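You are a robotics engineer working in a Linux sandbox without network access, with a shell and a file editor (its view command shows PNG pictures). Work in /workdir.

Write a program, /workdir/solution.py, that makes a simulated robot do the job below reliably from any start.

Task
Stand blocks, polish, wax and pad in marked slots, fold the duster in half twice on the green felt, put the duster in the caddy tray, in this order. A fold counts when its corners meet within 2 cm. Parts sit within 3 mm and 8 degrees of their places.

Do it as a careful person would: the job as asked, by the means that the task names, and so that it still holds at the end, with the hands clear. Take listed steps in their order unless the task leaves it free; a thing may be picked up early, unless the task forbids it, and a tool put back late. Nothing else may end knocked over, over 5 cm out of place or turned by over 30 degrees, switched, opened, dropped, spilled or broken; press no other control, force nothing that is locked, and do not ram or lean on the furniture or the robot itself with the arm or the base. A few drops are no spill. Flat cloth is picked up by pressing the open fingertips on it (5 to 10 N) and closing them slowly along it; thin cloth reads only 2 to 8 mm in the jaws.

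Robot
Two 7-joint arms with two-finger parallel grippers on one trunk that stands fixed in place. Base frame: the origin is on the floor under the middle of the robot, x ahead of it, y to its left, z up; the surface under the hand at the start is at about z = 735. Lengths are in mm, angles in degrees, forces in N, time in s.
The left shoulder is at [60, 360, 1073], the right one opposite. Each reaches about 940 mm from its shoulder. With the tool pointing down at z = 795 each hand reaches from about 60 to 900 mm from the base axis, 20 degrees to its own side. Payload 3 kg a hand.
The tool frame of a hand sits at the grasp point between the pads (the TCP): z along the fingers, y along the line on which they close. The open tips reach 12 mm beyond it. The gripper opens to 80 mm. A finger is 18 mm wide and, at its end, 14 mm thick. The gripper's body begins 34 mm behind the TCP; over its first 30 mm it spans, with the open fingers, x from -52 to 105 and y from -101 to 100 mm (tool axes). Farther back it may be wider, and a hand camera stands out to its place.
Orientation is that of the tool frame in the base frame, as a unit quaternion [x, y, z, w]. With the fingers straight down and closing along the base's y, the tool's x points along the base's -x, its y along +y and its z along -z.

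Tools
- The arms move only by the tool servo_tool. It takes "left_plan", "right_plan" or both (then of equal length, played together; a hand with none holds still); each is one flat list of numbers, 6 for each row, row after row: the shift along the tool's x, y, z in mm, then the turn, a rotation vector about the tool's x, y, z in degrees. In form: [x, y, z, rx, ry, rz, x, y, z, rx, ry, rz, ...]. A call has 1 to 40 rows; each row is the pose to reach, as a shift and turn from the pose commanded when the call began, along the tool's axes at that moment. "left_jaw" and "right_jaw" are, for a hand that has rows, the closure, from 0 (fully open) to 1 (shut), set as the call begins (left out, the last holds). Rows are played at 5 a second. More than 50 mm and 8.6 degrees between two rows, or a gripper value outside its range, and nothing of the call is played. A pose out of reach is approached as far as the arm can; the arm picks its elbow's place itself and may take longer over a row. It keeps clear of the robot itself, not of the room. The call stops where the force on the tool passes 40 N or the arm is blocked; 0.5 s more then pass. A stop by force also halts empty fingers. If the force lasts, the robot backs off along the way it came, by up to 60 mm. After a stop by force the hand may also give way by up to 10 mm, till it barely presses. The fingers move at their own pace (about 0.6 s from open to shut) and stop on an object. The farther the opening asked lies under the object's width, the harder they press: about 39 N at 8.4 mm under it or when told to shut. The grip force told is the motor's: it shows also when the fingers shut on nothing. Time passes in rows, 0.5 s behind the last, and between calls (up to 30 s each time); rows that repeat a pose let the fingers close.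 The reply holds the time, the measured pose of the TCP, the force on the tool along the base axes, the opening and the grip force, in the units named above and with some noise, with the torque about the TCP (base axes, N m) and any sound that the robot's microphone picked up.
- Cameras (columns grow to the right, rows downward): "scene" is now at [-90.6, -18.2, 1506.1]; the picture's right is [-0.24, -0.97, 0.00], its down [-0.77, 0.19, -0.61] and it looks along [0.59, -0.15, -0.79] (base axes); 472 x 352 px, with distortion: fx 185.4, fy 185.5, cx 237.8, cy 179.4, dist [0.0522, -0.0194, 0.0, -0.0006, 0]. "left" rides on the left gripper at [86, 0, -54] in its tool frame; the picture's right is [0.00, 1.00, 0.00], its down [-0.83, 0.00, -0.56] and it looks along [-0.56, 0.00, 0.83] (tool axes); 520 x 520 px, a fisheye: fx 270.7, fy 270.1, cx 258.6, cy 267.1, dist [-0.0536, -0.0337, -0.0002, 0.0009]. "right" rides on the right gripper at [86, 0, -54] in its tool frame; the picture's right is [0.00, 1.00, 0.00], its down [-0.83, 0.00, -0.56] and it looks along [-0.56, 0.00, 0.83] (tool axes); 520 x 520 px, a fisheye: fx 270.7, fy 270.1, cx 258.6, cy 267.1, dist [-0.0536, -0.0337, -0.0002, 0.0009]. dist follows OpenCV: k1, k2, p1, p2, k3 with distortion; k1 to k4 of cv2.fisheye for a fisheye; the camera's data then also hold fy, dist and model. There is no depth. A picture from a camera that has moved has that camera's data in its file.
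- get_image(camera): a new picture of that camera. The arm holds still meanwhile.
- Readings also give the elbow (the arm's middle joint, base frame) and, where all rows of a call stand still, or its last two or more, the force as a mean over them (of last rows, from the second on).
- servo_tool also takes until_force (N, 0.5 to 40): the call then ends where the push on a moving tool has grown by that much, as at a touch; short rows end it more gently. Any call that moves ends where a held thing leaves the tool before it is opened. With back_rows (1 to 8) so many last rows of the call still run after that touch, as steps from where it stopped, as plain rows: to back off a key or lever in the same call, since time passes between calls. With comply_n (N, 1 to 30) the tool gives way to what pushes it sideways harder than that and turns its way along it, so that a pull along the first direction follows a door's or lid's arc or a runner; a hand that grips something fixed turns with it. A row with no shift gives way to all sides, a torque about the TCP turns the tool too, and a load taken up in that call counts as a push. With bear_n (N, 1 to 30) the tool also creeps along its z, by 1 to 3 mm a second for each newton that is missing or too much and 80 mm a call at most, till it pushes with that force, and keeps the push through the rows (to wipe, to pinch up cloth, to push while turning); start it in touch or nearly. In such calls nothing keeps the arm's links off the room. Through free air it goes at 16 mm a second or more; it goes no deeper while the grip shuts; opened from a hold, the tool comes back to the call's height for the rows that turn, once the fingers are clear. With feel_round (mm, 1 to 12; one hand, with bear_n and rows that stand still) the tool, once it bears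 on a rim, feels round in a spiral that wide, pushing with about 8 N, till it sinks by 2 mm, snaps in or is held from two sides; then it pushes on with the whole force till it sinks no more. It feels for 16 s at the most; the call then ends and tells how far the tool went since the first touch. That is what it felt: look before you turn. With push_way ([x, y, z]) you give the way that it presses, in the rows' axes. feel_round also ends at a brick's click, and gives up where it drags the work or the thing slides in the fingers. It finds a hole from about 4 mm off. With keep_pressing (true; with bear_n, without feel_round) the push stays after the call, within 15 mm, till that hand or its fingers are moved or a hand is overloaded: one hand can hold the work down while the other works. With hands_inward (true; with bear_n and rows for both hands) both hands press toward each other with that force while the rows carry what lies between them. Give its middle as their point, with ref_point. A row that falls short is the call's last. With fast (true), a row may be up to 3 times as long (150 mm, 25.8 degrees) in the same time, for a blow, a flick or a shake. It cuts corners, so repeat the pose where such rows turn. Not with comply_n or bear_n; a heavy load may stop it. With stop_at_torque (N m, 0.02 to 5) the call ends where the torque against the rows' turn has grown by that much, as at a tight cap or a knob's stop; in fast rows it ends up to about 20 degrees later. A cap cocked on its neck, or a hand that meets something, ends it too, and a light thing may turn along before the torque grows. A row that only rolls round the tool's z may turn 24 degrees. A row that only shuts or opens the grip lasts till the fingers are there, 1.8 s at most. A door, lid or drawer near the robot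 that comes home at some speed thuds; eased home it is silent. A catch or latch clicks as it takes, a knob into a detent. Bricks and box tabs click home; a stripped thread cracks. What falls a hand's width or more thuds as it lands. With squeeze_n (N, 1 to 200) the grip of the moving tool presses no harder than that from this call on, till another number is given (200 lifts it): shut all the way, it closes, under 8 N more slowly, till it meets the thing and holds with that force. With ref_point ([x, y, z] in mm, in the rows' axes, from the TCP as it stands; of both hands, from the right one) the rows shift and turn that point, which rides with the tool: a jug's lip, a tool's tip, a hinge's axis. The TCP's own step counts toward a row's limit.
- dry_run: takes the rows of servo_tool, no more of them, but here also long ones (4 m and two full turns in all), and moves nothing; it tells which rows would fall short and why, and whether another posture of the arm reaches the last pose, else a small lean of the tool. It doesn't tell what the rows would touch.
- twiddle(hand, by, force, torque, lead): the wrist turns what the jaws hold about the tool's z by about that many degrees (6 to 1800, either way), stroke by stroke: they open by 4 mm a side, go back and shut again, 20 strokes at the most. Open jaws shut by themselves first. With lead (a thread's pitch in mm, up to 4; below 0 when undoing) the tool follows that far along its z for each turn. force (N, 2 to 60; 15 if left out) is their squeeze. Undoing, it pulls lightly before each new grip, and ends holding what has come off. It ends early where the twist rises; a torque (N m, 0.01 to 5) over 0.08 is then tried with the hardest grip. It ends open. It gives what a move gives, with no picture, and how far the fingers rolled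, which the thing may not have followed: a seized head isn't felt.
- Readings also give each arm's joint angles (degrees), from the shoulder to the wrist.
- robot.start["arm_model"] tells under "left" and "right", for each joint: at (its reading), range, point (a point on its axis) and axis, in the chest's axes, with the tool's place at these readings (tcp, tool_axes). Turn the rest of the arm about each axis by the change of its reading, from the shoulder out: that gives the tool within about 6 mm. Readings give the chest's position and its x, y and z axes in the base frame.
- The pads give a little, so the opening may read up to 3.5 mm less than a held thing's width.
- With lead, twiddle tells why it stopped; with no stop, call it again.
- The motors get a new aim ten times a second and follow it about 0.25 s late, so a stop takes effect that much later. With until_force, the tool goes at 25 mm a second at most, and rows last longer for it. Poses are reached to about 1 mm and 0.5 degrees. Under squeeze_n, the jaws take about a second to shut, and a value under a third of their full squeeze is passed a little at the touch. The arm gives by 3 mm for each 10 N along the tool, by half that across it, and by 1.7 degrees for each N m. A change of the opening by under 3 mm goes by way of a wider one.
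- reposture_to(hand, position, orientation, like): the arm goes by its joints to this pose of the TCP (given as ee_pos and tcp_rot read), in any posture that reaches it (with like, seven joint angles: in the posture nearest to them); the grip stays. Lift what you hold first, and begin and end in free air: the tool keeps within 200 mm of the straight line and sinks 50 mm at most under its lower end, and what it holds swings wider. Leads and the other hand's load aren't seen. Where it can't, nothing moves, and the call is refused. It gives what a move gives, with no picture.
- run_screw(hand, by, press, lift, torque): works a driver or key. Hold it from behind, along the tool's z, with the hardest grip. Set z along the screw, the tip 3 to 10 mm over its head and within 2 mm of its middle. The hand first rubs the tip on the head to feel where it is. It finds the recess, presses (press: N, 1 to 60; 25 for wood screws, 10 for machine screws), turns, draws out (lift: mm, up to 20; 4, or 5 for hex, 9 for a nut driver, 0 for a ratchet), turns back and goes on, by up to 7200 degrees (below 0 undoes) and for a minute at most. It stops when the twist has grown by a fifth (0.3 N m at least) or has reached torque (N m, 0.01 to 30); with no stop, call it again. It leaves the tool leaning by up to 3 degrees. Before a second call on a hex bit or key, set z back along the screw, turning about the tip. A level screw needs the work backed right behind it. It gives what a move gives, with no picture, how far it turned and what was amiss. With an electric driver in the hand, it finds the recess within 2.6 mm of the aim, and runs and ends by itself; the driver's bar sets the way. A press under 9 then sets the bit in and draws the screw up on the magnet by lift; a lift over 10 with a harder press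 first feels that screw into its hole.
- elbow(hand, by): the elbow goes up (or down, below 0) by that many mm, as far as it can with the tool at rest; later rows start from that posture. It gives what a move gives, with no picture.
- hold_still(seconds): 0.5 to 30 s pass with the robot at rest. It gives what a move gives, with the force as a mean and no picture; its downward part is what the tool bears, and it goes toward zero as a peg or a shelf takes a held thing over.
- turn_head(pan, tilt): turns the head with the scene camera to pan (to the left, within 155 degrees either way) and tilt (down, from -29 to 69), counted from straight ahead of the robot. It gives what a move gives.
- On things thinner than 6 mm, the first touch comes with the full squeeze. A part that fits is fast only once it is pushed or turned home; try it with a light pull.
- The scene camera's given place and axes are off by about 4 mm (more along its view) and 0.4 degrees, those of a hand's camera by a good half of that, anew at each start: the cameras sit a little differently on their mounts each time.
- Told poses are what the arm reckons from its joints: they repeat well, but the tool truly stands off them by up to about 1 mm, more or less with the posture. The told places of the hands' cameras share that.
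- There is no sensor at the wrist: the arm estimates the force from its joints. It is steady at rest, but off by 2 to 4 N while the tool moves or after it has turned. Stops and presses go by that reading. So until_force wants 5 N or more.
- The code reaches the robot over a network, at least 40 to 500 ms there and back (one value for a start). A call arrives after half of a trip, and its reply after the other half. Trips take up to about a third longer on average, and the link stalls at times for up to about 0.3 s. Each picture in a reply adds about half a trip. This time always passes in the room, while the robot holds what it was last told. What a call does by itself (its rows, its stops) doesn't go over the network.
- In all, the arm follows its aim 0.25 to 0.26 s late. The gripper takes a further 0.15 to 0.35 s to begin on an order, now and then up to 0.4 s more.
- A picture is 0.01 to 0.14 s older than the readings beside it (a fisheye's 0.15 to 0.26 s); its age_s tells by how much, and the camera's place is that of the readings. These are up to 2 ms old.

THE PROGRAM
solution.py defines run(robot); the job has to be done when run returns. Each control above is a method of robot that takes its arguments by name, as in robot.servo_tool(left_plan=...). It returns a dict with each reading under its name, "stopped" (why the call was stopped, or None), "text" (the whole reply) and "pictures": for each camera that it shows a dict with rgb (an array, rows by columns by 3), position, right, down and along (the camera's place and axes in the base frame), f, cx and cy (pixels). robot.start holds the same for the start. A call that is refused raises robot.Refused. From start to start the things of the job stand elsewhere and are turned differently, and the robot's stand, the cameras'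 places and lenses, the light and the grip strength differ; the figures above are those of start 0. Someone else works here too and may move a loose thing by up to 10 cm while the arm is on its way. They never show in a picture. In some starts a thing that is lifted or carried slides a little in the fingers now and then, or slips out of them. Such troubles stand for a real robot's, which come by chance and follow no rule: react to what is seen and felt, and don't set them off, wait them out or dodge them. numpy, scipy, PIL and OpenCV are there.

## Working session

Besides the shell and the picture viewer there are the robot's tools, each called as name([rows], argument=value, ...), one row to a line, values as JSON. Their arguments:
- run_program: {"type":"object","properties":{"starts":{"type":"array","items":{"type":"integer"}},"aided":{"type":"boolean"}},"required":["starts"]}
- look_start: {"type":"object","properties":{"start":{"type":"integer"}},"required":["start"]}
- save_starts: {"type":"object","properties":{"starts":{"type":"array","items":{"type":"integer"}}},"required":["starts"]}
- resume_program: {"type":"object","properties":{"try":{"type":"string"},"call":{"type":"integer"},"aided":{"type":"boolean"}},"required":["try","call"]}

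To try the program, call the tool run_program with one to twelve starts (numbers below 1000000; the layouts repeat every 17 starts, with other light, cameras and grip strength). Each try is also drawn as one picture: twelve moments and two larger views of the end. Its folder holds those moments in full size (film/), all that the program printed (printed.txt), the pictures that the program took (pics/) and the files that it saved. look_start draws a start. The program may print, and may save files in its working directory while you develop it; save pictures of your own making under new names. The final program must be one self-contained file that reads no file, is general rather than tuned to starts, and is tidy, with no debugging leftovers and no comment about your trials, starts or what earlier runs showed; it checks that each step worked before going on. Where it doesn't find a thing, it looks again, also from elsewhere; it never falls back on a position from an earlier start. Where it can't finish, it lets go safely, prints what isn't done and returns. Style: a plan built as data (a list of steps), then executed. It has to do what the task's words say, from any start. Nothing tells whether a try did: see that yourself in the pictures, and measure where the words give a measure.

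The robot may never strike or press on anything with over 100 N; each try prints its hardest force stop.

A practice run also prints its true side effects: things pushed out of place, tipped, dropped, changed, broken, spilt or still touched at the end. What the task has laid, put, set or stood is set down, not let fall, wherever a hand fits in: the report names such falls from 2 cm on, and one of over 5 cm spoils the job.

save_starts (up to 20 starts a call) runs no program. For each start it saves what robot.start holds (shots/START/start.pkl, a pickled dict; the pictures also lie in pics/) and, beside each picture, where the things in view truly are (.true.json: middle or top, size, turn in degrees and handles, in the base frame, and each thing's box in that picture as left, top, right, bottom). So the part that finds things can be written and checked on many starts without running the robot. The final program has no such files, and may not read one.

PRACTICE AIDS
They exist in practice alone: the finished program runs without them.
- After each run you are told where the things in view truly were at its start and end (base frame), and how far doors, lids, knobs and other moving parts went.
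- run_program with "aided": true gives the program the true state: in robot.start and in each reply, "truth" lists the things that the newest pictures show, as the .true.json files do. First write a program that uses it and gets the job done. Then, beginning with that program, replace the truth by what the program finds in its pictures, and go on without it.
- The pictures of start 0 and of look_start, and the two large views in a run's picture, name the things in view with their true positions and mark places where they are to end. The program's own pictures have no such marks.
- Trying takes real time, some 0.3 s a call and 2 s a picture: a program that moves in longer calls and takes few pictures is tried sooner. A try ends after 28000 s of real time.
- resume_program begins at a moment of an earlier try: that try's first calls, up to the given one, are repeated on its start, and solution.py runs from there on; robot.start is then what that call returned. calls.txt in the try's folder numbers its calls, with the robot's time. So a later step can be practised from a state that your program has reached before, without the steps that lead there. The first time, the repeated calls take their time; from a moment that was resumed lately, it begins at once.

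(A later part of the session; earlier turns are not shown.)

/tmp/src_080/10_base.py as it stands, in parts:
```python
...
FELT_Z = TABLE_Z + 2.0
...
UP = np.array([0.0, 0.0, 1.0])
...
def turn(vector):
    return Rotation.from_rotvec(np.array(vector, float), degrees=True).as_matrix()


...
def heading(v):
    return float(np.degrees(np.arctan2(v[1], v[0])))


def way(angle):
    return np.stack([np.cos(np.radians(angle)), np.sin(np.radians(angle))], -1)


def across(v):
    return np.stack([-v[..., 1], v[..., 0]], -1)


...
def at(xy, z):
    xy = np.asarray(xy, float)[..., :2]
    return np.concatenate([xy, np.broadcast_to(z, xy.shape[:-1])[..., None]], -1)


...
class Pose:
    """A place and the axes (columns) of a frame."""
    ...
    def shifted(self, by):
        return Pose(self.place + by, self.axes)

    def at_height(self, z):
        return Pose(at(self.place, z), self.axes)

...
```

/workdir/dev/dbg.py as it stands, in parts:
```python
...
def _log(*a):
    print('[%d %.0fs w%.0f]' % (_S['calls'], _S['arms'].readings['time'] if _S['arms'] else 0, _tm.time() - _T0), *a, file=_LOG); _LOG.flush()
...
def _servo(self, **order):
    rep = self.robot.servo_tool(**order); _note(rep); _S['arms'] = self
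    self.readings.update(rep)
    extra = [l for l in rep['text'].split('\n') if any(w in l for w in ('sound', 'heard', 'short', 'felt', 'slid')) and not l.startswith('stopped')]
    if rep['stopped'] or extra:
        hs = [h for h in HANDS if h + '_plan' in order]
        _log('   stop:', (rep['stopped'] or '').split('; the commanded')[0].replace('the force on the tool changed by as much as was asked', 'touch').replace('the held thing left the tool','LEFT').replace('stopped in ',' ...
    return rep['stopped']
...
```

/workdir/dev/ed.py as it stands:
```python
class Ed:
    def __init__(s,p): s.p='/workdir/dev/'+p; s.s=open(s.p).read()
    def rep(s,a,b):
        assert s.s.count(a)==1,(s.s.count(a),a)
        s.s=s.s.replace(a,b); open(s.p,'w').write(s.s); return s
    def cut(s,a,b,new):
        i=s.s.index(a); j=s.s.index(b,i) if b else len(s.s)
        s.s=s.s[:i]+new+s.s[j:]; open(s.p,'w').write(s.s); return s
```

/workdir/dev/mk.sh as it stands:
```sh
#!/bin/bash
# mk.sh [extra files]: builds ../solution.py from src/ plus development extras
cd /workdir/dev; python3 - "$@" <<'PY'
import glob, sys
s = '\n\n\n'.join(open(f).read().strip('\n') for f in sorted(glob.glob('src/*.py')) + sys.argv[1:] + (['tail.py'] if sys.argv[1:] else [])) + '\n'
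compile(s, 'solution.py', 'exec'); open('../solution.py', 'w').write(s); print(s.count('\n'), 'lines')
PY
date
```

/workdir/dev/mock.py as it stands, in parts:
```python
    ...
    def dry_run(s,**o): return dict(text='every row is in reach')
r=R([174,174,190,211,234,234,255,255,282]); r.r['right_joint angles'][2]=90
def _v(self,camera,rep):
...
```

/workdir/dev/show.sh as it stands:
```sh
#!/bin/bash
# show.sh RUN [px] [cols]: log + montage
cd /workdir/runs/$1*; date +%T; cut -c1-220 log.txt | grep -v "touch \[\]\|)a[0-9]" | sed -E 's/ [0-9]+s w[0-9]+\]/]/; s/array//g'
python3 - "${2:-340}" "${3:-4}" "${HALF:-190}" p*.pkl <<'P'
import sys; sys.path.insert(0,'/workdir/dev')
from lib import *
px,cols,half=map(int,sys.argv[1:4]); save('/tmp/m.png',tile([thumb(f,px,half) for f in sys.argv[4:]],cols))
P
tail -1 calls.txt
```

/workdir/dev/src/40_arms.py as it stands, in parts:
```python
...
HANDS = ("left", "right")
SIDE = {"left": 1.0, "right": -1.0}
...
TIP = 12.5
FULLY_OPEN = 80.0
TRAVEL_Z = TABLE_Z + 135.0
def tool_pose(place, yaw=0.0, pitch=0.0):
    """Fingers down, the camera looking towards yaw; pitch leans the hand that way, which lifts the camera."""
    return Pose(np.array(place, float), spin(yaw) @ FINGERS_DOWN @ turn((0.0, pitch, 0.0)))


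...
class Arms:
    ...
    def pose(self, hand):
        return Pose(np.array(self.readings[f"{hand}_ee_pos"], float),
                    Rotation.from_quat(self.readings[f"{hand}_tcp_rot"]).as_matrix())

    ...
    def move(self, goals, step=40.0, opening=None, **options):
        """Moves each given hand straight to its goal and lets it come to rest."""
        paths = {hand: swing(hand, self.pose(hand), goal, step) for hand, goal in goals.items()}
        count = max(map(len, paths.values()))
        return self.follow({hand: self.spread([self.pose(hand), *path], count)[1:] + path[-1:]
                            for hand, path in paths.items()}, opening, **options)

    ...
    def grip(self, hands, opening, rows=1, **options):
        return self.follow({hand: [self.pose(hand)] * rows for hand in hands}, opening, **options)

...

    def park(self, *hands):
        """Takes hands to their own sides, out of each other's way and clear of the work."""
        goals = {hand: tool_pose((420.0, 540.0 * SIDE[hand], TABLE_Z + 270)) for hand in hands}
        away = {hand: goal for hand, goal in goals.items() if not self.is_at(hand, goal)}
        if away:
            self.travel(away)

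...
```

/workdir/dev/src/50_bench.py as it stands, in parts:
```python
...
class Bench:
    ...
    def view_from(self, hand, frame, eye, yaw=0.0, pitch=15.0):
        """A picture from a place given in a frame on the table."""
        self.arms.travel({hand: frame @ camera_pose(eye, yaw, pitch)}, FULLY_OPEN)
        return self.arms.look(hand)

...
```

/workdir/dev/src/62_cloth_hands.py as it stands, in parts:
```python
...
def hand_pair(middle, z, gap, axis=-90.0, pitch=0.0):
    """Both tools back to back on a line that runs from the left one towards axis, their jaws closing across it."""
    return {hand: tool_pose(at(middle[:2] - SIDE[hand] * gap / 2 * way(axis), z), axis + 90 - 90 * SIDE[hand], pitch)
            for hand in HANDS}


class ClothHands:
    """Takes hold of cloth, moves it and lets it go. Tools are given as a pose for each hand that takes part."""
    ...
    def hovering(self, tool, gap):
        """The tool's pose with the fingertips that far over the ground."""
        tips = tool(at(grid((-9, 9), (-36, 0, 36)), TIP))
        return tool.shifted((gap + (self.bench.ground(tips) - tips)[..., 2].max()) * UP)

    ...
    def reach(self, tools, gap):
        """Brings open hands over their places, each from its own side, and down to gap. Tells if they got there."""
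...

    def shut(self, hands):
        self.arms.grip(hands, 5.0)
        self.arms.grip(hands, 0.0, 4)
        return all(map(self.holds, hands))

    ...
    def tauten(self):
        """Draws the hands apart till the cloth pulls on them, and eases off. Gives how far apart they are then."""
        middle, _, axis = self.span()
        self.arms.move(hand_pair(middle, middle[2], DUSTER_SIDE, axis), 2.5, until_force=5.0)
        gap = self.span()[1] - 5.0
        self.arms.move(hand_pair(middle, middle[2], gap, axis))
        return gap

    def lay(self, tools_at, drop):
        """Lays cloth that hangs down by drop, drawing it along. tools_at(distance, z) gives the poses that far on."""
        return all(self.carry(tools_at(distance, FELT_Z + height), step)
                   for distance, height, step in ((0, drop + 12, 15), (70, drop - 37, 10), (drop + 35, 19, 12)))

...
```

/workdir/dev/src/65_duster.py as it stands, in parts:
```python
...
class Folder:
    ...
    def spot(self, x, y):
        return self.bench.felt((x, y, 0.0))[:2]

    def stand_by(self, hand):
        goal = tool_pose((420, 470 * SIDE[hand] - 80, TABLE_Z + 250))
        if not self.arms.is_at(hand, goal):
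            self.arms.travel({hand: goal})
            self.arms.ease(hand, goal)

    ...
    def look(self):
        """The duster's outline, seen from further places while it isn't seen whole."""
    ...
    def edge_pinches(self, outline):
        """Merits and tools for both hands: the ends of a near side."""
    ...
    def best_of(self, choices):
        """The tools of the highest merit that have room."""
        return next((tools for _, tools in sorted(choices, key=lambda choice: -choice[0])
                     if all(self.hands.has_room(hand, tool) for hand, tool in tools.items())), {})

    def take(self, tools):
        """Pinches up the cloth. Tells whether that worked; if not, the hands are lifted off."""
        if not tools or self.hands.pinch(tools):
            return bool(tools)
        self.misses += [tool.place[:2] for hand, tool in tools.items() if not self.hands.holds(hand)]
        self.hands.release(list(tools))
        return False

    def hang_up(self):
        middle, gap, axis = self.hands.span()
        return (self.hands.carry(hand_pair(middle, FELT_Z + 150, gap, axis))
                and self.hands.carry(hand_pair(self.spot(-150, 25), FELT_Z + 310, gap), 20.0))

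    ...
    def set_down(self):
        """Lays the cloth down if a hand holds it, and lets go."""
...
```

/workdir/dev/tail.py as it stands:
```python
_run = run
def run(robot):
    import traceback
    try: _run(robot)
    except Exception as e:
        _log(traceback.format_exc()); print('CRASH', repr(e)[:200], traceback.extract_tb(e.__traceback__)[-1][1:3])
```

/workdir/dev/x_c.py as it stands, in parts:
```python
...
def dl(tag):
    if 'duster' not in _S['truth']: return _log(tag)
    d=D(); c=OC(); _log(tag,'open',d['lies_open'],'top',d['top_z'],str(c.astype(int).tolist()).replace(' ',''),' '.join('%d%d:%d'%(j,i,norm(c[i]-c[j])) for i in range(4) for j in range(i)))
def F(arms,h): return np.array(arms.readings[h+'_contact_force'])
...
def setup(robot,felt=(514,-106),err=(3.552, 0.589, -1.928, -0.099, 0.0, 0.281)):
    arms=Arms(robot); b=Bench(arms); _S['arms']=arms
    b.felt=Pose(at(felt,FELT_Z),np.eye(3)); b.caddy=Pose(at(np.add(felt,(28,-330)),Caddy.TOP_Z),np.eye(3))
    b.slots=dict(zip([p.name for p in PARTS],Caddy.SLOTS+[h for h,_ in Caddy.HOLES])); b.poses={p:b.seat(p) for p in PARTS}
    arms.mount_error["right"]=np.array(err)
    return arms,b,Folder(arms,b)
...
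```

```bash
cd /workdir/dev; HALF=215 ./show.sh 083 300 5 | cut -c1-200
```

```text
09:41:03
[2] look 0.91 open 0.89 top 750.0 [[372,-189,741],[606,-176,748],[609,112,750],[376,99,745]] 01:234 02:383 12:288 03:288 13:358 23:233
[4] reach True [([-0.4, -0.6,  0.2]), ([ 0.8, -0.8,  0.4])]
[5]    stop: row 5 (right hand): the force on the tool passed its limit at 40 N (the readings are from after the stop) [] [405.  74. 750.] 43.8/0N [ 400. -161.  752.] 43.8/0N [ 33  26   5 144 -11  11 
[7]    stop: row 1 (right hand): the force on the tool passed its limit at 40 N (the readings are from after the stop) [] [405.  74. 750.] 28.8/0N [ 400. -161.  751.] 29.4/0N [ 33  26   5 144 -11  10 
[8]    stop: row 1 (right hand): the force on the tool passed its limit at 40 N (the readings are from after the stop) [] [405.  74. 750.] 21.8/0N [ 401. -161.  752.] 22.4/0N [ 33  26   5 144 -11  11 
[11] shut False ([(1.9, 32.4), (0.0, 24.7)], [([405.,  74., 756.]), ([ 401., -161.,  755.])])
[14]    stop: row 5 (right hand): the force on the tool passed its limit at 40 N (the readings are from after the stop) [] [ 400. -161.  751.] 44.2/0N [ 33  25   5 144 -11  11 -42] [ 17  23   7 152 -2
[15]    stop: row 1 (right hand): the force on the tool passed its limit at 40 N (the readings are from after the stop) [] [ 401. -161.  750.] 39.0/0N [ 33  25   5 144 -11  11 -42] [ 17  23   7 152 -2
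[16]    stop: row 1 (right hand): the force on the tool passed its limit at 40 N (the readings are from after the stop) [] [ 400. -162.  751.] 28.8/0N [ 33  25   5 144 -11  11 -42] [ 17  23   7 152 -2
[17]    stop: row 1 (right hand): the force on the tool passed its limit at 40 N (the readings are from after the stop) [] [ 400. -162.  751.] 20.8/0N [ 33  25   5 144 -11  11 -42] [ 17  23   7 152 -2
[18]    stop: row 1 (right hand): the force on the tool passed its limit at 40 N (the readings are from after the stop) [] [ 400. -162.  751.] 14.7/0N [ 33  25   5 144 -11  11 -42] [ 17  23   7 152 -2
[21] shut False ([(0.0, 23.7)], [([ 400., -162.,  756.])])
[24]    stop: row 5 (right hand): the force on the tool passed its limit at 40 N (the readings are from after the stop) [] [ 400. -162.  750.] 43.8/0N [ 33  25   5 144 -11  11 -42] [ 17  23   7 152 -2
[25]    stop: row 1 (right hand): the force on the tool passed its limit at 40 N (the readings are from after the stop) [] [ 400. -162.  751.] 33.6/0N [ 33  25   5 144 -11  11 -42] [ 17  23   7 152 -2
[26]    stop: row 1 (right hand): the force on the tool passed its limit at 40 N (the readings are from after the stop) [] [ 401. -162.  751.] 28.5/0N [ 33  25   5 144 -11  11 -42] [ 17  23   7 152 -2
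[27]    stop: row 1 (right hand): the force on the tool passed its limit at 40 N (the readings are from after the stop) [] [ 400. -162.  751.] 24.6/0N [ 33  25   5 144 -11  11 -42] [ 17  23   7 152 -2
[29]    stop: row 1 (right hand): the force on the tool passed its limit at 40 N (the readings are from after the stop) [] [ 401. -162.  751.] 7.0/0N [ 33  25   5 144 -11  11 -42] [ 17  23   7 152 -28
[32] shut False ([(0.0, 25.1)], [([ 401., -162.,  755.])])
[38] look 0.89 open 0.87 top 753.0 [[360,-182,746],[593,-178,749],[601,109,753],[377,88,751]] 01:233 02:377 12:287 03:270 13:342 23:224
[40] reach True [([-0.8, -0.1,  0.7]), ([ 1.3, -0.2,  0.5])]
[41]    stop: row 5 (right hand): the force on the tool passed its limit at 40 N (the readings are from after the stop) [] [413.  63. 750.] 43.8/0N [ 394. -155.  751.] 44.2/0N [ 32  27   6 141 -13  12
[43]    stop: row 1 (right hand): the force on the tool passed its limit at 40 N (the readings are from after the stop) [] [412.  62. 751.] 32.3/0N [ 394. -155.  751.] 29.4/0N [ 31  27   6 141 -13  12
[44]    stop: row 1 (right hand): the force on the tool passed its limit at 40 N (the readings are from after the stop) [] [413.  62. 750.] 21.8/0N [ 394. -155.  752.] 21.8/0N [ 31  27   6 141 -13  12
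[47] shut False ([(1.9, 32.2), (0.0, 22.2)], [([413.,  62., 755.]), ([ 394., -155.,  756.])])
[50]    stop: row 5 (right hand): the force on the tool passed its limit at 40 N (the readings are from after the stop) [] [ 395. -154.  751.] 43.8/0N [ 31  26   7 142 -13  13 -44] [ 17  23   8 152 -3
[51]    stop: row 1 (right hand): the force on the tool passed its limit at 40 N (the readings are from after the stop) [] [ 395. -154.  752.] 37.1/2N [ 31  26   7 142 -13  13 -44] [ 16  23   8 152 -3
[52]    stop: row 1 (right hand): the force on the tool passed its limit at 40 N (the readings are from after the stop) [] [ 395. -154.  751.] 28.8/0N [ 31  26   7 142 -13  13 -44] [ 17  23   8 152 -3
[53]    stop: row 1 (right hand): the force on the tool passed its limit at 40 N (the readings are from after the stop) [] [ 395. -154.  752.] 20.8/0N [ 31  26   7 142 -13  13 -44] [ 16  23   8 152 -3
[54]    stop: row 1 (right hand): the force on the tool passed its limit at 40 N (the readings are from after the stop) [] [ 396. -154.  751.] 15.0/0N [ 31  26   7 142 -13  13 -44] [ 17  23   8 152 -3
[57] shut False ([(0.0, 24.9)], [([ 395., -154.,  755.])])
[60]    stop: row 5 (right hand): the force on the tool passed its limit at 40 N (the readings are from after the stop) [] [ 395. -154.  751.] 44.2/0N [ 31  26   7 142 -13  13 -44] [ 16  23   8 152 -3
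[61]    stop: row 1 (right hand): the force on the tool passed its limit at 40 N (the readings are from after the stop) [] [ 395. -154.  751.] 39.0/0N [ 31  26   7 142 -13  13 -44] [ 16  23   8 152 -3
[62]    stop: row 1 (right hand): the force on the tool passed its limit at 40 N (the readings are from after the stop) [] [ 396. -154.  751.] 28.2/0N [ 31  26   7 142 -13  13 -44] [ 16  23   8 152 -3
[63]    stop: row 1 (right hand): the force on the tool passed its limit at 40 N (the readings are from after the stop) [] [ 396. -154.  750.] 21.1/0N [ 31  26   7 142 -13  13 -44] [ 17  23   8 152 -3
[64]    stop: row 1 (right hand): the force on the tool passed its limit at 40 N (the readings are from after the stop) [] [ 395. -154.  751.] 14.1/0N [ 31  26   7 142 -13  13 -44] [ 17  23   8 152 -3
[65]    stop: row 1 (right hand): the force on the tool passed its limit at 40 N (the readings are from after the stop) [] [ 396. -154.  751.] 8.6/0N [ 31  26   7 142 -13  13 -44] [ 16  23   8 152 -31
[68] shut False ([(0.0, 22.6)], [([ 396., -154.,  755.])])
[74] look 0.86 open 0.84 top 755.0 [[349,-178,745],[585,-180,749],[595,107,753],[386,87,751]] 01:236 02:376 12:287 03:267 13:333 23:209
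306 592.7 s get_image
```

View /tmp/m.png

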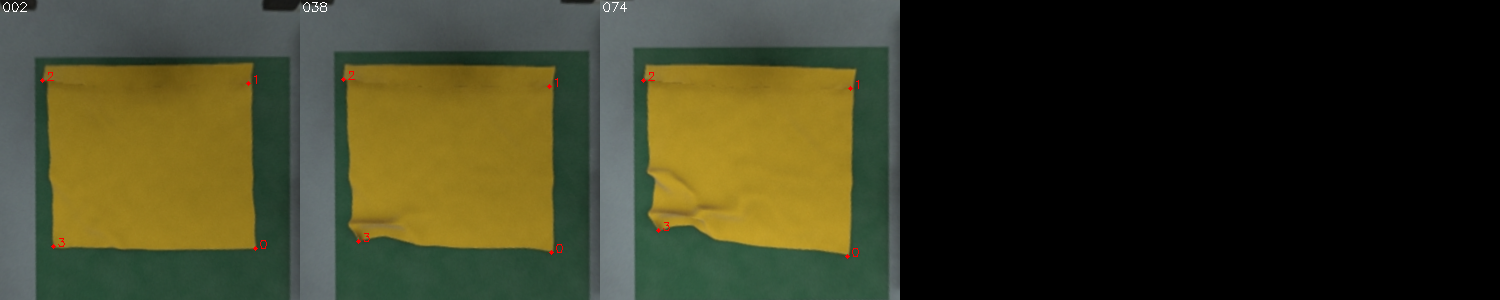

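```bash
cd /workdir/dev; python3 - <<'E'
from ed import Ed
e=Ed('dbg.py')
e.rep(".replace('stopped in ','')",".replace('stopped in ','').replace('the force on the tool passed its limit at','force').replace(' (the readings are from after the stop)','')")
e=Ed('src/62_cloth_hands.py')
e.s+='''
    def unroll_hem(self, onward):
        """Lets go of an edge that has been laid down, and strokes out the strip that the pinch has turned over."""
        arms = self.arms
        arms.grip(HANDS, FULLY_OPEN, 4)
        low = {hand: self.hovering(arms.pose(hand), 3.0) for hand in HANDS}
        arms.move(low)
        arms.move({hand: tool.shifted(at(80 * onward, 0.0)) for hand, tool in low.items()}, 8.0)
        arms.move({hand: arms.pose(hand).at_height(TRAVEL_Z) for hand in HANDS}, 25.0)
'''
e.rep("def unroll_hem","def unroll_hem")
E
cat > x_e.py <<'E'
def run(robot):
    arms,b,f=setup(robot,(464,-56),[0.206,0.777,-1.511,-0.072,0.09,0.065])
    o=f.look(); t=f.best_of(f.edge_pinches(o))['right']
    for name,tool in (('in10',t.shifted((10,0,0))),('in40',t.shifted((40,-10,0))),('pitch-15',t@Pose(np.zeros(3),turn((0,-15,0)))),('pitch+10',t@Pose(np.zeros(3),turn((0,10,0)))),('roll3',t@Pose(np.zeros(3),turn((3,0,0)))),('roll-3',t@Pose(np.zeros(3),turn((-3,0,0))))):
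        f.hands.reach({'right':tool},5.0); s=[bool(arms.grip(['right'],None,5,bear_n=6.)) for _ in range(2)]
        _log('PROBE',name,s,F(arms,'right'),arms.pose('right').place,arms.readings['right_joint angles'][5])
    f.hands.reach({'right':tool_pose((570,40,0),90)},5.0); arms.grip(['right'],None,5,bear_n=5.)
    arms.move({'right':arms.pose('right').shifted((65,55,0))},8.,bear_n=5.)
    for end,towards in (((195,56),0),((160,-10),-32)):
        o=f.look(); t=f.best_of(f.edge_pinches(o))
        if f.take(t) and f.hang_up():
            gap=f.hands.tauten()
            f.hands.lay(lambda d,z: hand_pair(f.spot(*end)+(d-305)*way(towards),z,gap,towards-90),270)
            f.hands.unroll_hem(way(towards))
        else: break
        f.set_down()
    f.look()
E
./mk.sh dbg.py x_c.py x_e.py; sed -i 's/touch \\\[\\\]\\|/touch \\[\\]\\|reach True\\|force 40\\|/' show.sh
```

```text
2315 lines
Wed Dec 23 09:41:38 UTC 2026
```

resume_program(try="058_start45", call=232, aided=true)

```text
start 45: the program ran to its end; ended at 662 s after 94 calls; force stops 5, the hardest at 40 N; side effects: none; picture: runs/084_start45/film.png
truly, at the start (base frame, mm): purple sanding block middle [378.0, 11.0, 767.0], turned 9.0 degrees; red sanding block middle [509.0, 240.0, 765.0], turned -142.0 degrees; orange sanding block middle [416.0, 279.0, 765.0], turned 173.0 degrees; green sanding block middle [484.0, 55.0, 767.0], turned 94.0 degrees; blue sanding block middle [489.0, 173.0, 765.0], turned -102.0 degrees; polish bottle middle [570.0, 246.0, 782.0], turned -79.0 degrees; wax tin middle [401.0, 190.0, 762.0], turned 154.0 degrees; buffing pad middle [311.0, 203.0, 773.0], turned -74.0 degrees; duster middle [684.0, 224.0, 752.0], its own corners [[620.0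, 305.0, 736.0], [704.0, 322.0, 746.0], [693.0, 132.0, 736.0], [584.0, 206.0, 736.0]], 26% lying open; green felt top [464.0, -56.0, 737.0], turned 90.0 degrees; caddy tray top [576.0, -386.0, 741.0], turned -90.0 degrees; finishing caddy middle [492.0, -386.0, 752.0], turned -90.0 degrees
truly, at the end (base frame, mm): purple sanding block middle [341.0, -292.0, 773.0], turned -90.0 degrees; red sanding block middle [342.0, -339.0, 773.0], turned 90.0 degrees; orange sanding block middle [342.0, -386.0, 773.0], turned 90.0 degrees; green sanding block middle [341.0, -433.0, 773.0], turned 90.0 degrees; blue sanding block middle [342.0, -480.0, 773.0], turned 91.0 degrees; polish bottle middle [420.0, -309.0, 790.0], turned -78.0 degrees; wax tin middle [421.0, -386.0, 770.0], turned 133.0 degrees; buffing pad middle [421.0, -464.0, 781.0], turned -74.0 degrees; duster middle [553.0, -39.0, 738.0], its own corners [[360.0, -112.0, 738.0], [577.0, -207.0, 746.0], [708.0, 47.0, 754.0], [491.0, 151.0, 736.0]], 90% lying open; green felt top [464.0, -56.0, 737.0], turned 90.0 degrees; caddy tray top [576.0, -386.0, 741.0], turned -90.0 degrees; finishing caddy middle [492.0, -386.0, 752.0], turned -90.0 degrees
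truly, parts that move: door lever turns from 0 (shut) to 40 (open) degrees: -0 at the start, -0 to -0 on the way, -0 at the end
```

```bash
cd /workdir/dev; HALF=215 ./show.sh 084 300 5 | cut -c1-200
```

```text
09:50:25
[2] look 0.91 open 0.89 top 750.0 [[372,-189,741],[606,-176,748],[609,112,750],[376,99,745]] 01:234 02:383 12:288 03:288 13:358 23:233
[6] PROBE in10 [True, False] [ 1.6 -0.5  2.4] [ 409.5 -161.7  750.9] 6.4
[11] PROBE in40 [True, False] [ 1.3 -0.2  3. ] [ 439.3 -171.5  751. ] 9.1
[16] PROBE pitch-15 [True, False] [1.5 0.  2. ] [ 400.6 -161.7  752.9] -5.4
[21] PROBE pitch+10 [False, False] [ 0.5 -1.1  3.1] [ 400.2 -162.5  752.1] 19.3
[26] PROBE roll3 [False, False] [-0.4 -0.8  2.5] [ 400.4 -161.7  751.9] 12.2
[31] PROBE roll-3 [False, False] [-0.4 -0.9  6.6] [ 399.1 -161.6  752.2] 22.1
[38] unwind (right, None) -> None [-2.7, -22.5, 2.5, 149.5, 1.5, 53.0, -1.3]
[40] look 0.86 open 0.86 top 758.0 [[413,-124,739],[648,-127,750],[716,131,744],[439,157,742]] 01:235 02:396 12:266 03:282 13:352 23:278
[43] look 0.84 open 0.86 top 758.0 [[413,-124,739],[648,-127,750],[716,131,744],[439,157,742]] 01:235 02:396 12:266 03:282 13:352 23:278
[52] shut True ([(1.9, 31.5), (1.9, 32.2)], [([467., 128., 753.]), ([445., -96., 754.])])
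[54] hang_up True span 225
[56] tauten 234.90 [(1.9, 32.2), (1.9, 32.3)]
[59] lay True [(1.9, 32.2), (1.9, 32.1)]
[67] look 0.89 open 0.89 top 757.0 [[690,-131,757],[443,-137,738],[448,153,736],[689,143,755]] 01:247 02:373 12:290 03:274 13:373 23:241
[70] look 0.87 open 0.89 top 757.0 [[690,-131,757],[443,-137,738],[448,153,736],[689,143,755]] 01:247 02:373 12:290 03:274 13:373 23:241
[79] shut True ([(1.9, 32.3), (1.9, 32.1)], [([477., 122., 752.]), ([ 475., -109.,  752.])])
[81] hang_up True span 231
[83] tauten 237.10 [(1.9, 31.8), (1.9, 32.2)]
[86] lay True [(1.9, 31.9), (1.9, 32.1)]
[94] look 0.91 open 0.9 top 754.0 [[360,-112,738],[577,-207,746],[708,47,754],[491,151,736]] 01:237 02:382 12:285 03:293 13:368 23:241
326 661.4 s get_image
```

View /tmp/m.png

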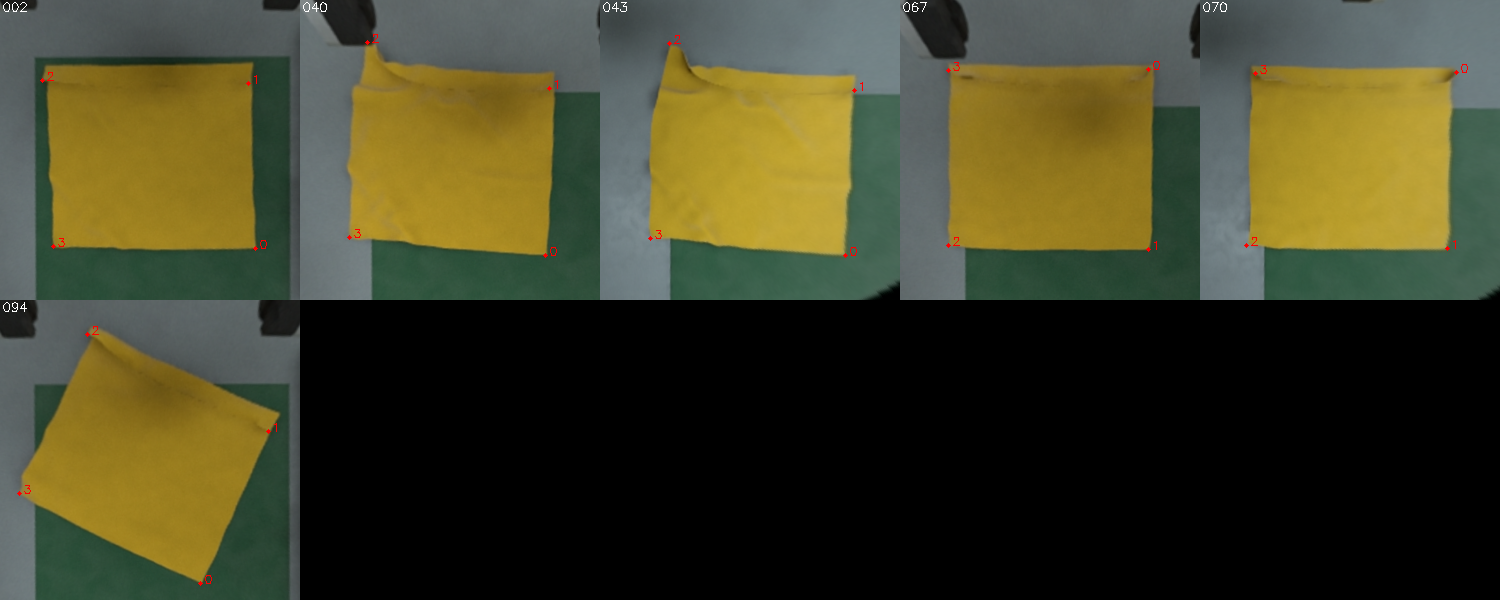

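```bash
cd /workdir/dev; python3 - <<'E'
from ed import Ed
e=Ed('src/62_cloth_hands.py')
e.cut("        arms.grip(HANDS, FULLY_OPEN, 4)",None,'''        arms.grip(HANDS, 26.0, 3)
        press = self.press(HANDS, 5.0)
        arms.move({hand: arms.pose(hand).shifted(at(85 * onward + 7 * SIDE[hand] * across(onward), 0.0)) for hand in HANDS},
                  8.0, bear_n=press)
        arms.move({hand: arms.pose(hand).at_height(TRAVEL_Z) for hand in HANDS}, 25.0)
''')
e.rep('''    def shut(self, hands):''','''    def press(self, hands, force):
        """Presses hovering fingertips down. Gives the force to ask for, which allows for what the arms misread."""
        arms = self.arms
        force += float(np.clip(max(arms.readings[f"{hand}_contact_force"][2] for hand in hands), 0.0, 4.0))
        arms.grip(hands, None, 5, bear_n=force)
        return force

    def shut(self, hands):''')
e=Ed('src/40_arms.py')
e.rep('''    def park(self''','''    def bend_wrist(self, hand):
        """Swings the elbow down while the wrist is nearly straight, where the arm can't tell forces."""
        for _ in range(3):
            if abs(self.readings[f"{hand}_joint angles"][5]) < 16.0:
                self.readings.update(self.robot.elbow(hand=hand, by=-25.0))

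    def park(self''')
E
cat > x_e.py <<'E'
def run(robot):
    arms,b,f=setup(robot,(464,-56),[0.206,0.777,-1.511,-0.072,0.09,0.065])
    _r=ClothHands.reach
    def reach(self,tools,gap):
        r=_r(self,tools,gap)
        for h in tools:
            for _ in range(4):
                if abs(arms.readings[h+'_joint angles'][5])<16:
                    j=arms.readings[h+'_joint angles']; e=arms.readings[h+'_elbow']; rep=robot.elbow(hand=h,by=-15.); arms.readings.update(rep); _S['calls']+=1
                    _log('ELBOW',h,j[2],j[5],e,'->',arms.readings[h+'_joint angles'],arms.readings[h+'_elbow'],arms.pose(h).place,rep['stopped'])
        return r
    ClothHands.reach=reach
    for end,towards in (((140,0),-32),((160,56),0)):
        o=f.look(); t=f.best_of((m,t) for m,t in f.edge_pinches(o) if towards or heading(t['right'].place-t['left'].place)>-60)
        if f.take(t) and f.hang_up():
            gap=f.hands.tauten()
            f.hands.lay(lambda d,z: hand_pair(f.spot(*end)+(d-305)*way(towards),z,gap,towards-90),270)
            f.hands.unroll_hem(way(towards))
        else: break
        f.set_down()
    f.look()
E
./mk.sh dbg.py x_c.py x_e.py
```

```text
2332 lines
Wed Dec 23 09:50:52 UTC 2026
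```

resume_program(try="058_start45", call=232, aided=true)

```text
start 45: the program ran to its end; ended at 538 s after 42 calls; force stops 15, the hardest at 40 N; side effects: none; picture: runs/085_start45/film.png
truly, at the start (base frame, mm): purple sanding block middle [378.0, 11.0, 767.0], turned 9.0 degrees; red sanding block middle [509.0, 240.0, 765.0], turned -142.0 degrees; orange sanding block middle [416.0, 279.0, 765.0], turned 173.0 degrees; green sanding block middle [484.0, 55.0, 767.0], turned 94.0 degrees; blue sanding block middle [489.0, 173.0, 765.0], turned -102.0 degrees; polish bottle middle [570.0, 246.0, 782.0], turned -79.0 degrees; wax tin middle [401.0, 190.0, 762.0], turned 154.0 degrees; buffing pad middle [311.0, 203.0, 773.0], turned -74.0 degrees; duster middle [684.0, 224.0, 752.0], its own corners [[620.0, 305.0, 736.0], [704.0, 322.0, 746.0], [693.0, 132.0, 736.0], [584.0, 206.0, 736.0]], 26% lying open; green felt top [464.0, -56.0, 737.0], turned 90.0 degrees; caddy tray top [576.0, -386.0, 741.0], turned -90.0 degrees; finishing caddy middle [492.0, -386.0, 752.0], turned -90.0 degrees
truly, at the end (base frame, mm): purple sanding block middle [341.0, -292.0, 773.0], turned -90.0 degrees; red sanding block middle [342.0, -339.0, 773.0], turned 90.0 degrees; orange sanding block middle [342.0, -386.0, 773.0], turned 90.0 degrees; green sanding block middle [341.0, -433.0, 773.0], turned 90.0 degrees; blue sanding block middle [342.0, -480.0, 773.0], turned 91.0 degrees; polish bottle middle [420.0, -309.0, 790.0], turned -78.0 degrees; wax tin middle [421.0, -386.0, 770.0], turned 133.0 degrees; buffing pad middle [421.0, -464.0, 781.0], turned -74.0 degrees; duster middle [509.0, -39.0, 739.0], its own corners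 [[366.0, -185.0, 743.0], [599.0, -177.0, 749.0], [601.0, 111.0, 753.0], [376.0, 87.0, 751.0]], 87% lying open; green felt top [464.0, -56.0, 737.0], turned 90.0 degrees; caddy tray top [576.0, -386.0, 741.0], turned -90.0 degrees; finishing caddy middle [492.0, -386.0, 752.0], turned -90.0 degrees
```

```bash
cd /workdir/dev; HALF=215 ./show.sh 085 300 5 | cut -c1-200
```

```text
09:54:42
[2] look 0.91 open 0.89 top 750.0 [[372,-189,741],[606,-176,748],[609,112,750],[376,99,745]] 01:234 02:383 12:288 03:288 13:358 23:233
[5] ELBOW left 4.9 10.7 [233.1, 242.1, 1323.0] -> [7.1, 29.1, 24.3, 141.3, -44.8, 16.5, -17.9] [272.9, 299.0, 1312.9] [405.9  75.8 754.3] None
[6] ELBOW right 7.2 6.2 [241.9, -293.0, 1336.0] -> [-7.0, 25.6, 25.8, 149.2, -56.2, 13.3, -17.8] [267.0, -349.0, 1326.0] [ 399.7 -162.2  755. ] None
[7] ELBOW right 25.8 13.3 [267.0, -349.0, 1326.0] -> [-18.4, 29.2, 35.7, 147.8, -65.5, 18.4, -11.8] [277.1, -381.0, 1315.9] [ 399.7 -162.1  755. ] None
[14] shut False ([(1.9, 19.7), (0.0, 24.8)], [([405.,  74., 755.]), ([ 400., -163.,  756.])])
[24] shut False ([(0.0, 24.8)], [([ 400., -164.,  756.])])
[35] shut False ([(0.0, 25.2)], [([ 400., -165.,  755.])])
[40] unwind (right, None) -> None [-3.0, -22.4, 3.0, 149.3, 1.4, 53.0, -1.0]
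[42] look 0.89 open 0.87 top 753.0 [[366,-185,743],[599,-177,749],[601,111,753],[376,87,751]] 01:233 02:378 12:288 03:272 13:345 23:226
274 538.3 s get_image
```

View /tmp/m.png

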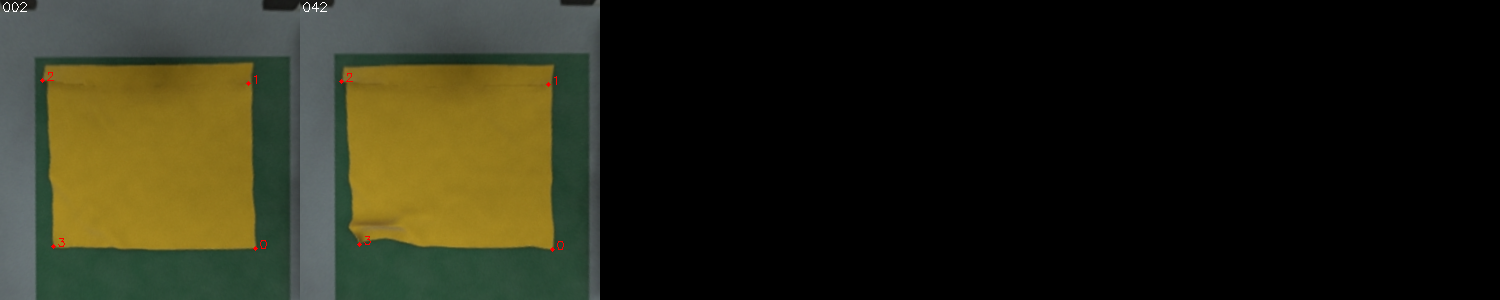

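```bash
cd /workdir/dev; python3 - <<'E'
from ed import Ed
Ed('src/40_arms.py').cut('    def bend_wrist','    def park(','')
Ed('x_e.py').cut('    _r=ClothHands.reach','    for end,','')
E
./mk.sh dbg.py x_c.py x_e.py; sed -n 268,272p ../runs/084_start45/calls.txt
```

```text
2316 lines
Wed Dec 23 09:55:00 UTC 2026
268 528.1 s servo_tool
269 530.4 s servo_tool
270 534.8 s reposture_to
271 537.4 s servo_tool
272 537.5 s get_image
```

resume_program(try="084_start45", call=270, aided=true)

```text
start 45: the program ran to its end; ended at 679 s after 66 calls; force stops 4, the hardest at 40 N; side effects: none; picture: runs/086_start45/film.png
truly, at the start (base frame, mm): purple sanding block middle [378.0, 11.0, 767.0], turned 9.0 degrees; red sanding block middle [509.0, 240.0, 765.0], turned -142.0 degrees; orange sanding block middle [416.0, 279.0, 765.0], turned 173.0 degrees; green sanding block middle [484.0, 55.0, 767.0], turned 94.0 degrees; blue sanding block middle [489.0, 173.0, 765.0], turned -102.0 degrees; polish bottle middle [570.0, 246.0, 782.0], turned -79.0 degrees; wax tin middle [401.0, 190.0, 762.0], turned 154.0 degrees; buffing pad middle [311.0, 203.0, 773.0], turned -74.0 degrees; duster middle [684.0, 224.0, 752.0], its own corners [[620.0, 305.0, 736.0], [704.0, 322.0, 746.0], [693.0, 132.0, 736.0], [584.0, 206.0, 736.0]], 26% lying open; green felt top [464.0, -56.0, 737.0], turned 90.0 degrees; caddy tray top [576.0, -386.0, 741.0], turned -90.0 degrees; finishing caddy middle [492.0, -386.0, 752.0], turned -90.0 degrees
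truly, at the end (base frame, mm): purple sanding block middle [341.0, -292.0, 773.0], turned -90.0 degrees; red sanding block middle [342.0, -339.0, 773.0], turned 90.0 degrees; orange sanding block middle [342.0, -386.0, 773.0], turned 90.0 degrees; green sanding block middle [341.0, -433.0, 773.0], turned 90.0 degrees; blue sanding block middle [342.0, -480.0, 773.0], turned 91.0 degrees; polish bottle middle [420.0, -309.0, 790.0], turned -78.0 degrees; wax tin middle [421.0, -386.0, 770.0], turned 133.0 degrees; buffing pad middle [421.0, -464.0, 781.0], turned -74.0 degrees; duster middle [595.0, -1.0, 739.0], its own corners [[689.0, -120.0, 753.0], [685.0, 143.0, 744.0], [445.0, 132.0, 738.0], [481.0, -141.0, 738.0]], 79% lying open; green felt top [464.0, -56.0, 737.0], turned 90.0 degrees; caddy tray top [576.0, -386.0, 741.0], turned -90.0 degrees; finishing caddy middle [492.0, -386.0, 752.0], turned -90.0 degrees; blue work t-shirt middle [429.0, -798.0, 785.0], its own corners (two of the hem, then the upper outer ends) [[386.0, -897.0, 741.0], [405.0, -865.0, 740.0], [469.0, -895.0, 769.0], [455.0, -895.0, 743.0]], the middle of its top edge [451.0, -740.0, 818.0], 12% lying open; washing basket middle [435.0, -795.0, 777.0], turned -180.0 degrees; door lever middle [872.0, 512.0, 1021.0], turned to -0.0 degrees (shut 0.0, open 40.0)
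truly, parts that move: door lever turns from 0 (shut) to 40 (open) degrees: -0 at the start, -0 to -0 on the way, -0 at the end
```

```bash
cd /workdir/dev; HALF=215 ./show.sh 086 300 6 | cut -c1-200
```

```text
10:04:15
[2] look 0.86 open 0.86 top 758.0 [[413,-124,739],[648,-127,750],[716,131,744],[439,157,742]] 01:235 02:396 12:266 03:282 13:352 23:278
[5] look 0.84 open 0.86 top 758.0 [[413,-124,739],[648,-127,750],[716,131,744],[439,157,742]] 01:235 02:396 12:266 03:282 13:352 23:278
[14] shut True ([(10.9, 21.3), (1.9, 32.1)], [([472., 126., 753.]), ([449., -98., 754.])])
[24] shut True ([(2.2, 31.8)], [([472., 128., 752.])])
[26] hang_up True span 227
[28] tauten 234.40 [(2.2, 31.8), (1.9, 32.2)]
[31] lay True [(2.2, 32.2), (1.9, 31.7)]
[39] look 0.86 open 0.86 top 771.0 [[581,-209,750],[410,-45,738],[606,165,736],[771,-6,771]] 01:237 02:375 12:287 03:278 13:364 23:240
[48] shut True ([(1.9, 31.7), (1.9, 32.0)], [([450., -47., 752.]), ([ 603., -189.,  753.])])
[50] hang_up True span 208
[52] tauten 227.70 [(1.9, 31.8), (1.9, 32.1)]
[55] lay True [(1.9, 32.0), (2.2, 32.0)]
[63] look 0.80 open 0.79 top 762.0 [[689,-120,753],[685,143,744],[445,132,738],[481,-141,738]] 01:263 02:351 12:240 03:209 13:349 23:275
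[66] look 0.78 open 0.79 top 762.0 [[689,-120,753],[685,143,744],[445,132,738],[481,-141,738]] 01:263 02:351 12:240 03:209 13:349 23:275
336 679.0 s get_image
```

View /tmp/m.png

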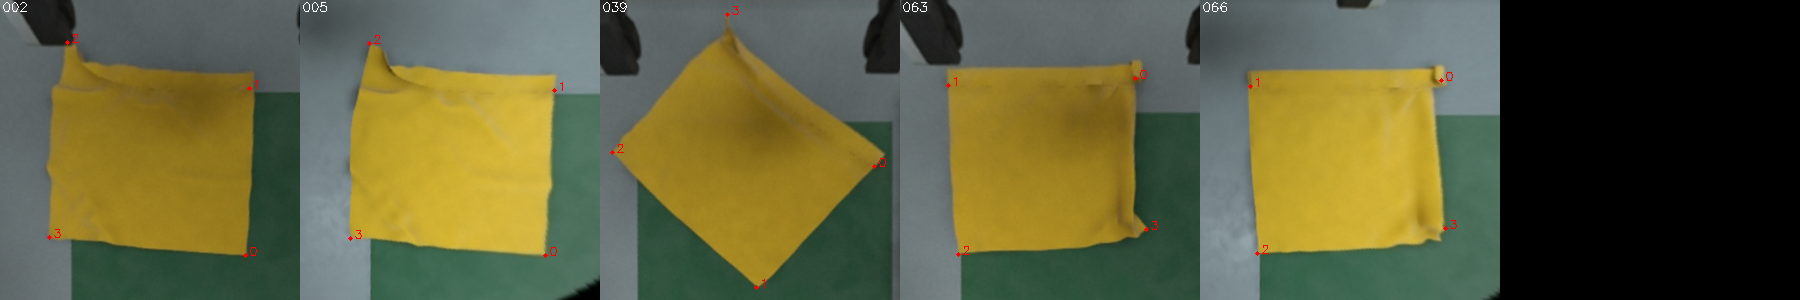

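```bash
cd /workdir/dev; cat > x_e.py <<'E'
def run(robot):
    arms,b,f=setup(robot,(464,-56),[0.206,0.777,-1.511,-0.072,0.09,0.065])
    on=way(-32); s={h:arms.pose(h) for h in HANDS}
    def go(d,h,w=None,inw=0):
        arms.move({k:t.shifted(at(d*on-SIDE[k]*inw*across(on),0)).at_height(FELT_Z+TIP+h) for k,t in s.items()},8.,w); arms.look('right'); dl('go')
    arms.look('right'); dl('held')
    arms.grip(HANDS,80,4); go(0,3.5); go(20,4.5); go(42,11); go(62,10); go(85,5)
    arms.move({h: arms.pose(h).at_height(TRAVEL_Z) for h in HANDS}, 25.0)
    f.set_down(); f.stand_by('left'); b.view_from('right',b.felt,(50,40,340),pitch=12); dl('end')
E
./mk.sh dbg.py x_c.py x_e.py
```

```text
2314 lines
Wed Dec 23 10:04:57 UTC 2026
```

resume_program(try="086_start45", call=301, aided=true)

```text
start 45: the program ran to its end; ended at 624 s after 17 calls; force stops 0; side effects: none; picture: runs/087_start45/film.png
truly, at the start (base frame, mm): purple sanding block middle [378.0, 11.0, 767.0], turned 9.0 degrees; red sanding block middle [509.0, 240.0, 765.0], turned -142.0 degrees; orange sanding block middle [416.0, 279.0, 765.0], turned 173.0 degrees; green sanding block middle [484.0, 55.0, 767.0], turned 94.0 degrees; blue sanding block middle [489.0, 173.0, 765.0], turned -102.0 degrees; polish bottle middle [570.0, 246.0, 782.0], turned -79.0 degrees; wax tin middle [401.0, 190.0, 762.0], turned 154.0 degrees; buffing pad middle [311.0, 203.0, 773.0], turned -74.0 degrees; duster middle [684.0, 224.0, 752.0], its own corners [[620.0, 305.0, 736.0], [704.0, 322.0, 746.0], [693.0, 132.0, 736.0], [584.0, 206.0, 736.0]], 26% lying open; green felt top [464.0, -56.0, 737.0], turned 90.0 degrees; caddy tray top [576.0, -386.0, 741.0], turned -90.0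 degrees; finishing caddy middle [492.0, -386.0, 752.0], turned -90.0 degrees
truly, at the end (base frame, mm): purple sanding block middle [341.0, -292.0, 773.0], turned -90.0 degrees; red sanding block middle [342.0, -339.0, 773.0], turned 90.0 degrees; orange sanding block middle [342.0, -386.0, 773.0], turned 90.0 degrees; green sanding block middle [341.0, -433.0, 773.0], turned 90.0 degrees; blue sanding block middle [342.0, -480.0, 773.0], turned 91.0 degrees; polish bottle middle [420.0, -309.0, 790.0], turned -78.0 degrees; wax tin middle [421.0, -386.0, 770.0], turned 133.0 degrees; buffing pad middle [421.0, -464.0, 781.0], turned -74.0 degrees; duster middle [534.0, 3.0, 739.0], its own corners [[530.0, -163.0, 759.0], [337.0, -27.0, 738.0], [543.0, 175.0, 736.0], [670.0, 74.0, 745.0]], 83% lying open; green felt top [464.0, -56.0, 737.0], turned 90.0 degrees; caddy tray top [576.0, -386.0, 741.0], turned -90.0 degrees
truly, parts that move: door lever turns from 0 (shut) to 40 (open) degrees: -0 at the start, -0 to -0 on the way, -0 at the end
```

```bash
cd /workdir/dev; HALF=215 ./show.sh 087 380 4 | cut -c1-120
```

```text
10:09:58
[1] held open 0.78 top 768.0 [[514,-170,745],[337,-27,738],[543,175,736],[669,76,737]] 01:227 02:346 12:288 03:290 13:34
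[4] go open 0.82 top 754.0 [[516,-165,753],[337,-27,738],[543,175,736],[668,75,744]] 01:226 02:341 12:288 03:284 13:346 
[6] go open 0.82 top 753.0 [[517,-165,753],[337,-27,738],[543,175,736],[668,75,744]] 01:227 02:341 12:288 03:283 13:346 
[8] go open 0.82 top 753.0 [[517,-165,753],[337,-27,738],[543,175,736],[668,75,744]] 01:227 02:341 12:288 03:283 13:346 
[10] go open 0.83 top 759.0 [[529,-162,759],[337,-27,738],[543,175,736],[668,75,744]] 01:235 02:338 12:288 03:275 13:346
[12] go open 0.83 top 759.0 [[530,-163,759],[337,-27,738],[543,175,736],[670,74,745]] 01:237 02:339 12:288 03:275 13:348
[17] end open 0.83 top 759.0 [[530,-163,759],[337,-27,738],[543,175,736],[670,74,745]] 01:237 02:339 12:288 03:275 13:34
318 623.4 s get_image
```

View /tmp/m.png

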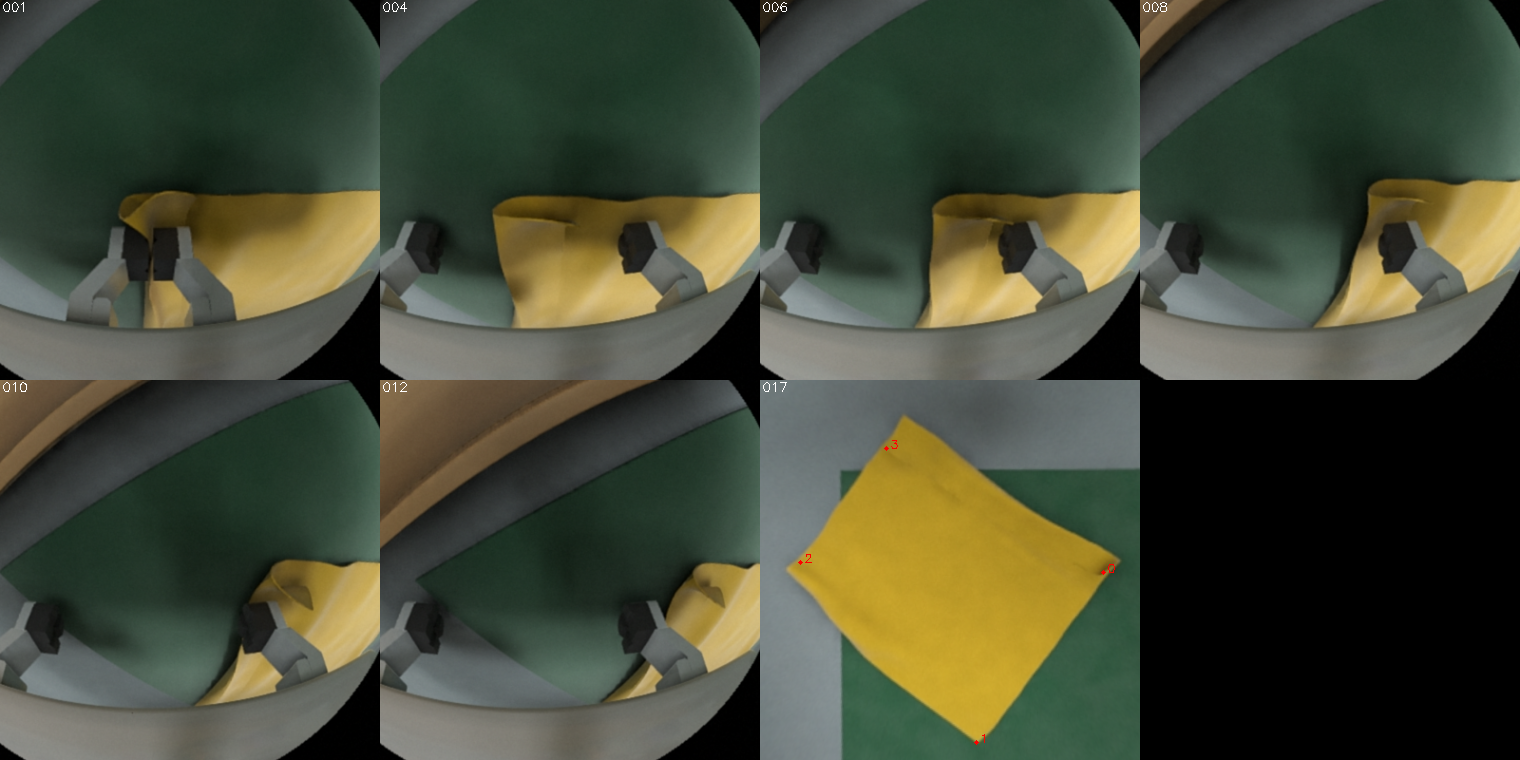

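```bash
cd /workdir/dev; python3 - <<'E'
from ed import Ed
Ed('x_e.py').cut("    arms.look('right'); dl('held')","    arms.move({h: arms.pose(h).at_h",'''    arms.grip(HANDS,50,3); arms.move({h:t.shifted(12*UP) for h,t in s.items()}); go(22,17); go(22,6)
    p=f.hands.press(HANDS,5.)
    for _ in range(4):
        arms.move({h: arms.pose(h).shifted(at(22*on+2*SIDE[h]*across(on),0)) for h in HANDS},8.,bear_n=p); arms.look('right'); dl('drag')
''')
E
./mk.sh dbg.py x_c.py x_e.py
```

```text
2316 lines
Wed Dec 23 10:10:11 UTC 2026
```

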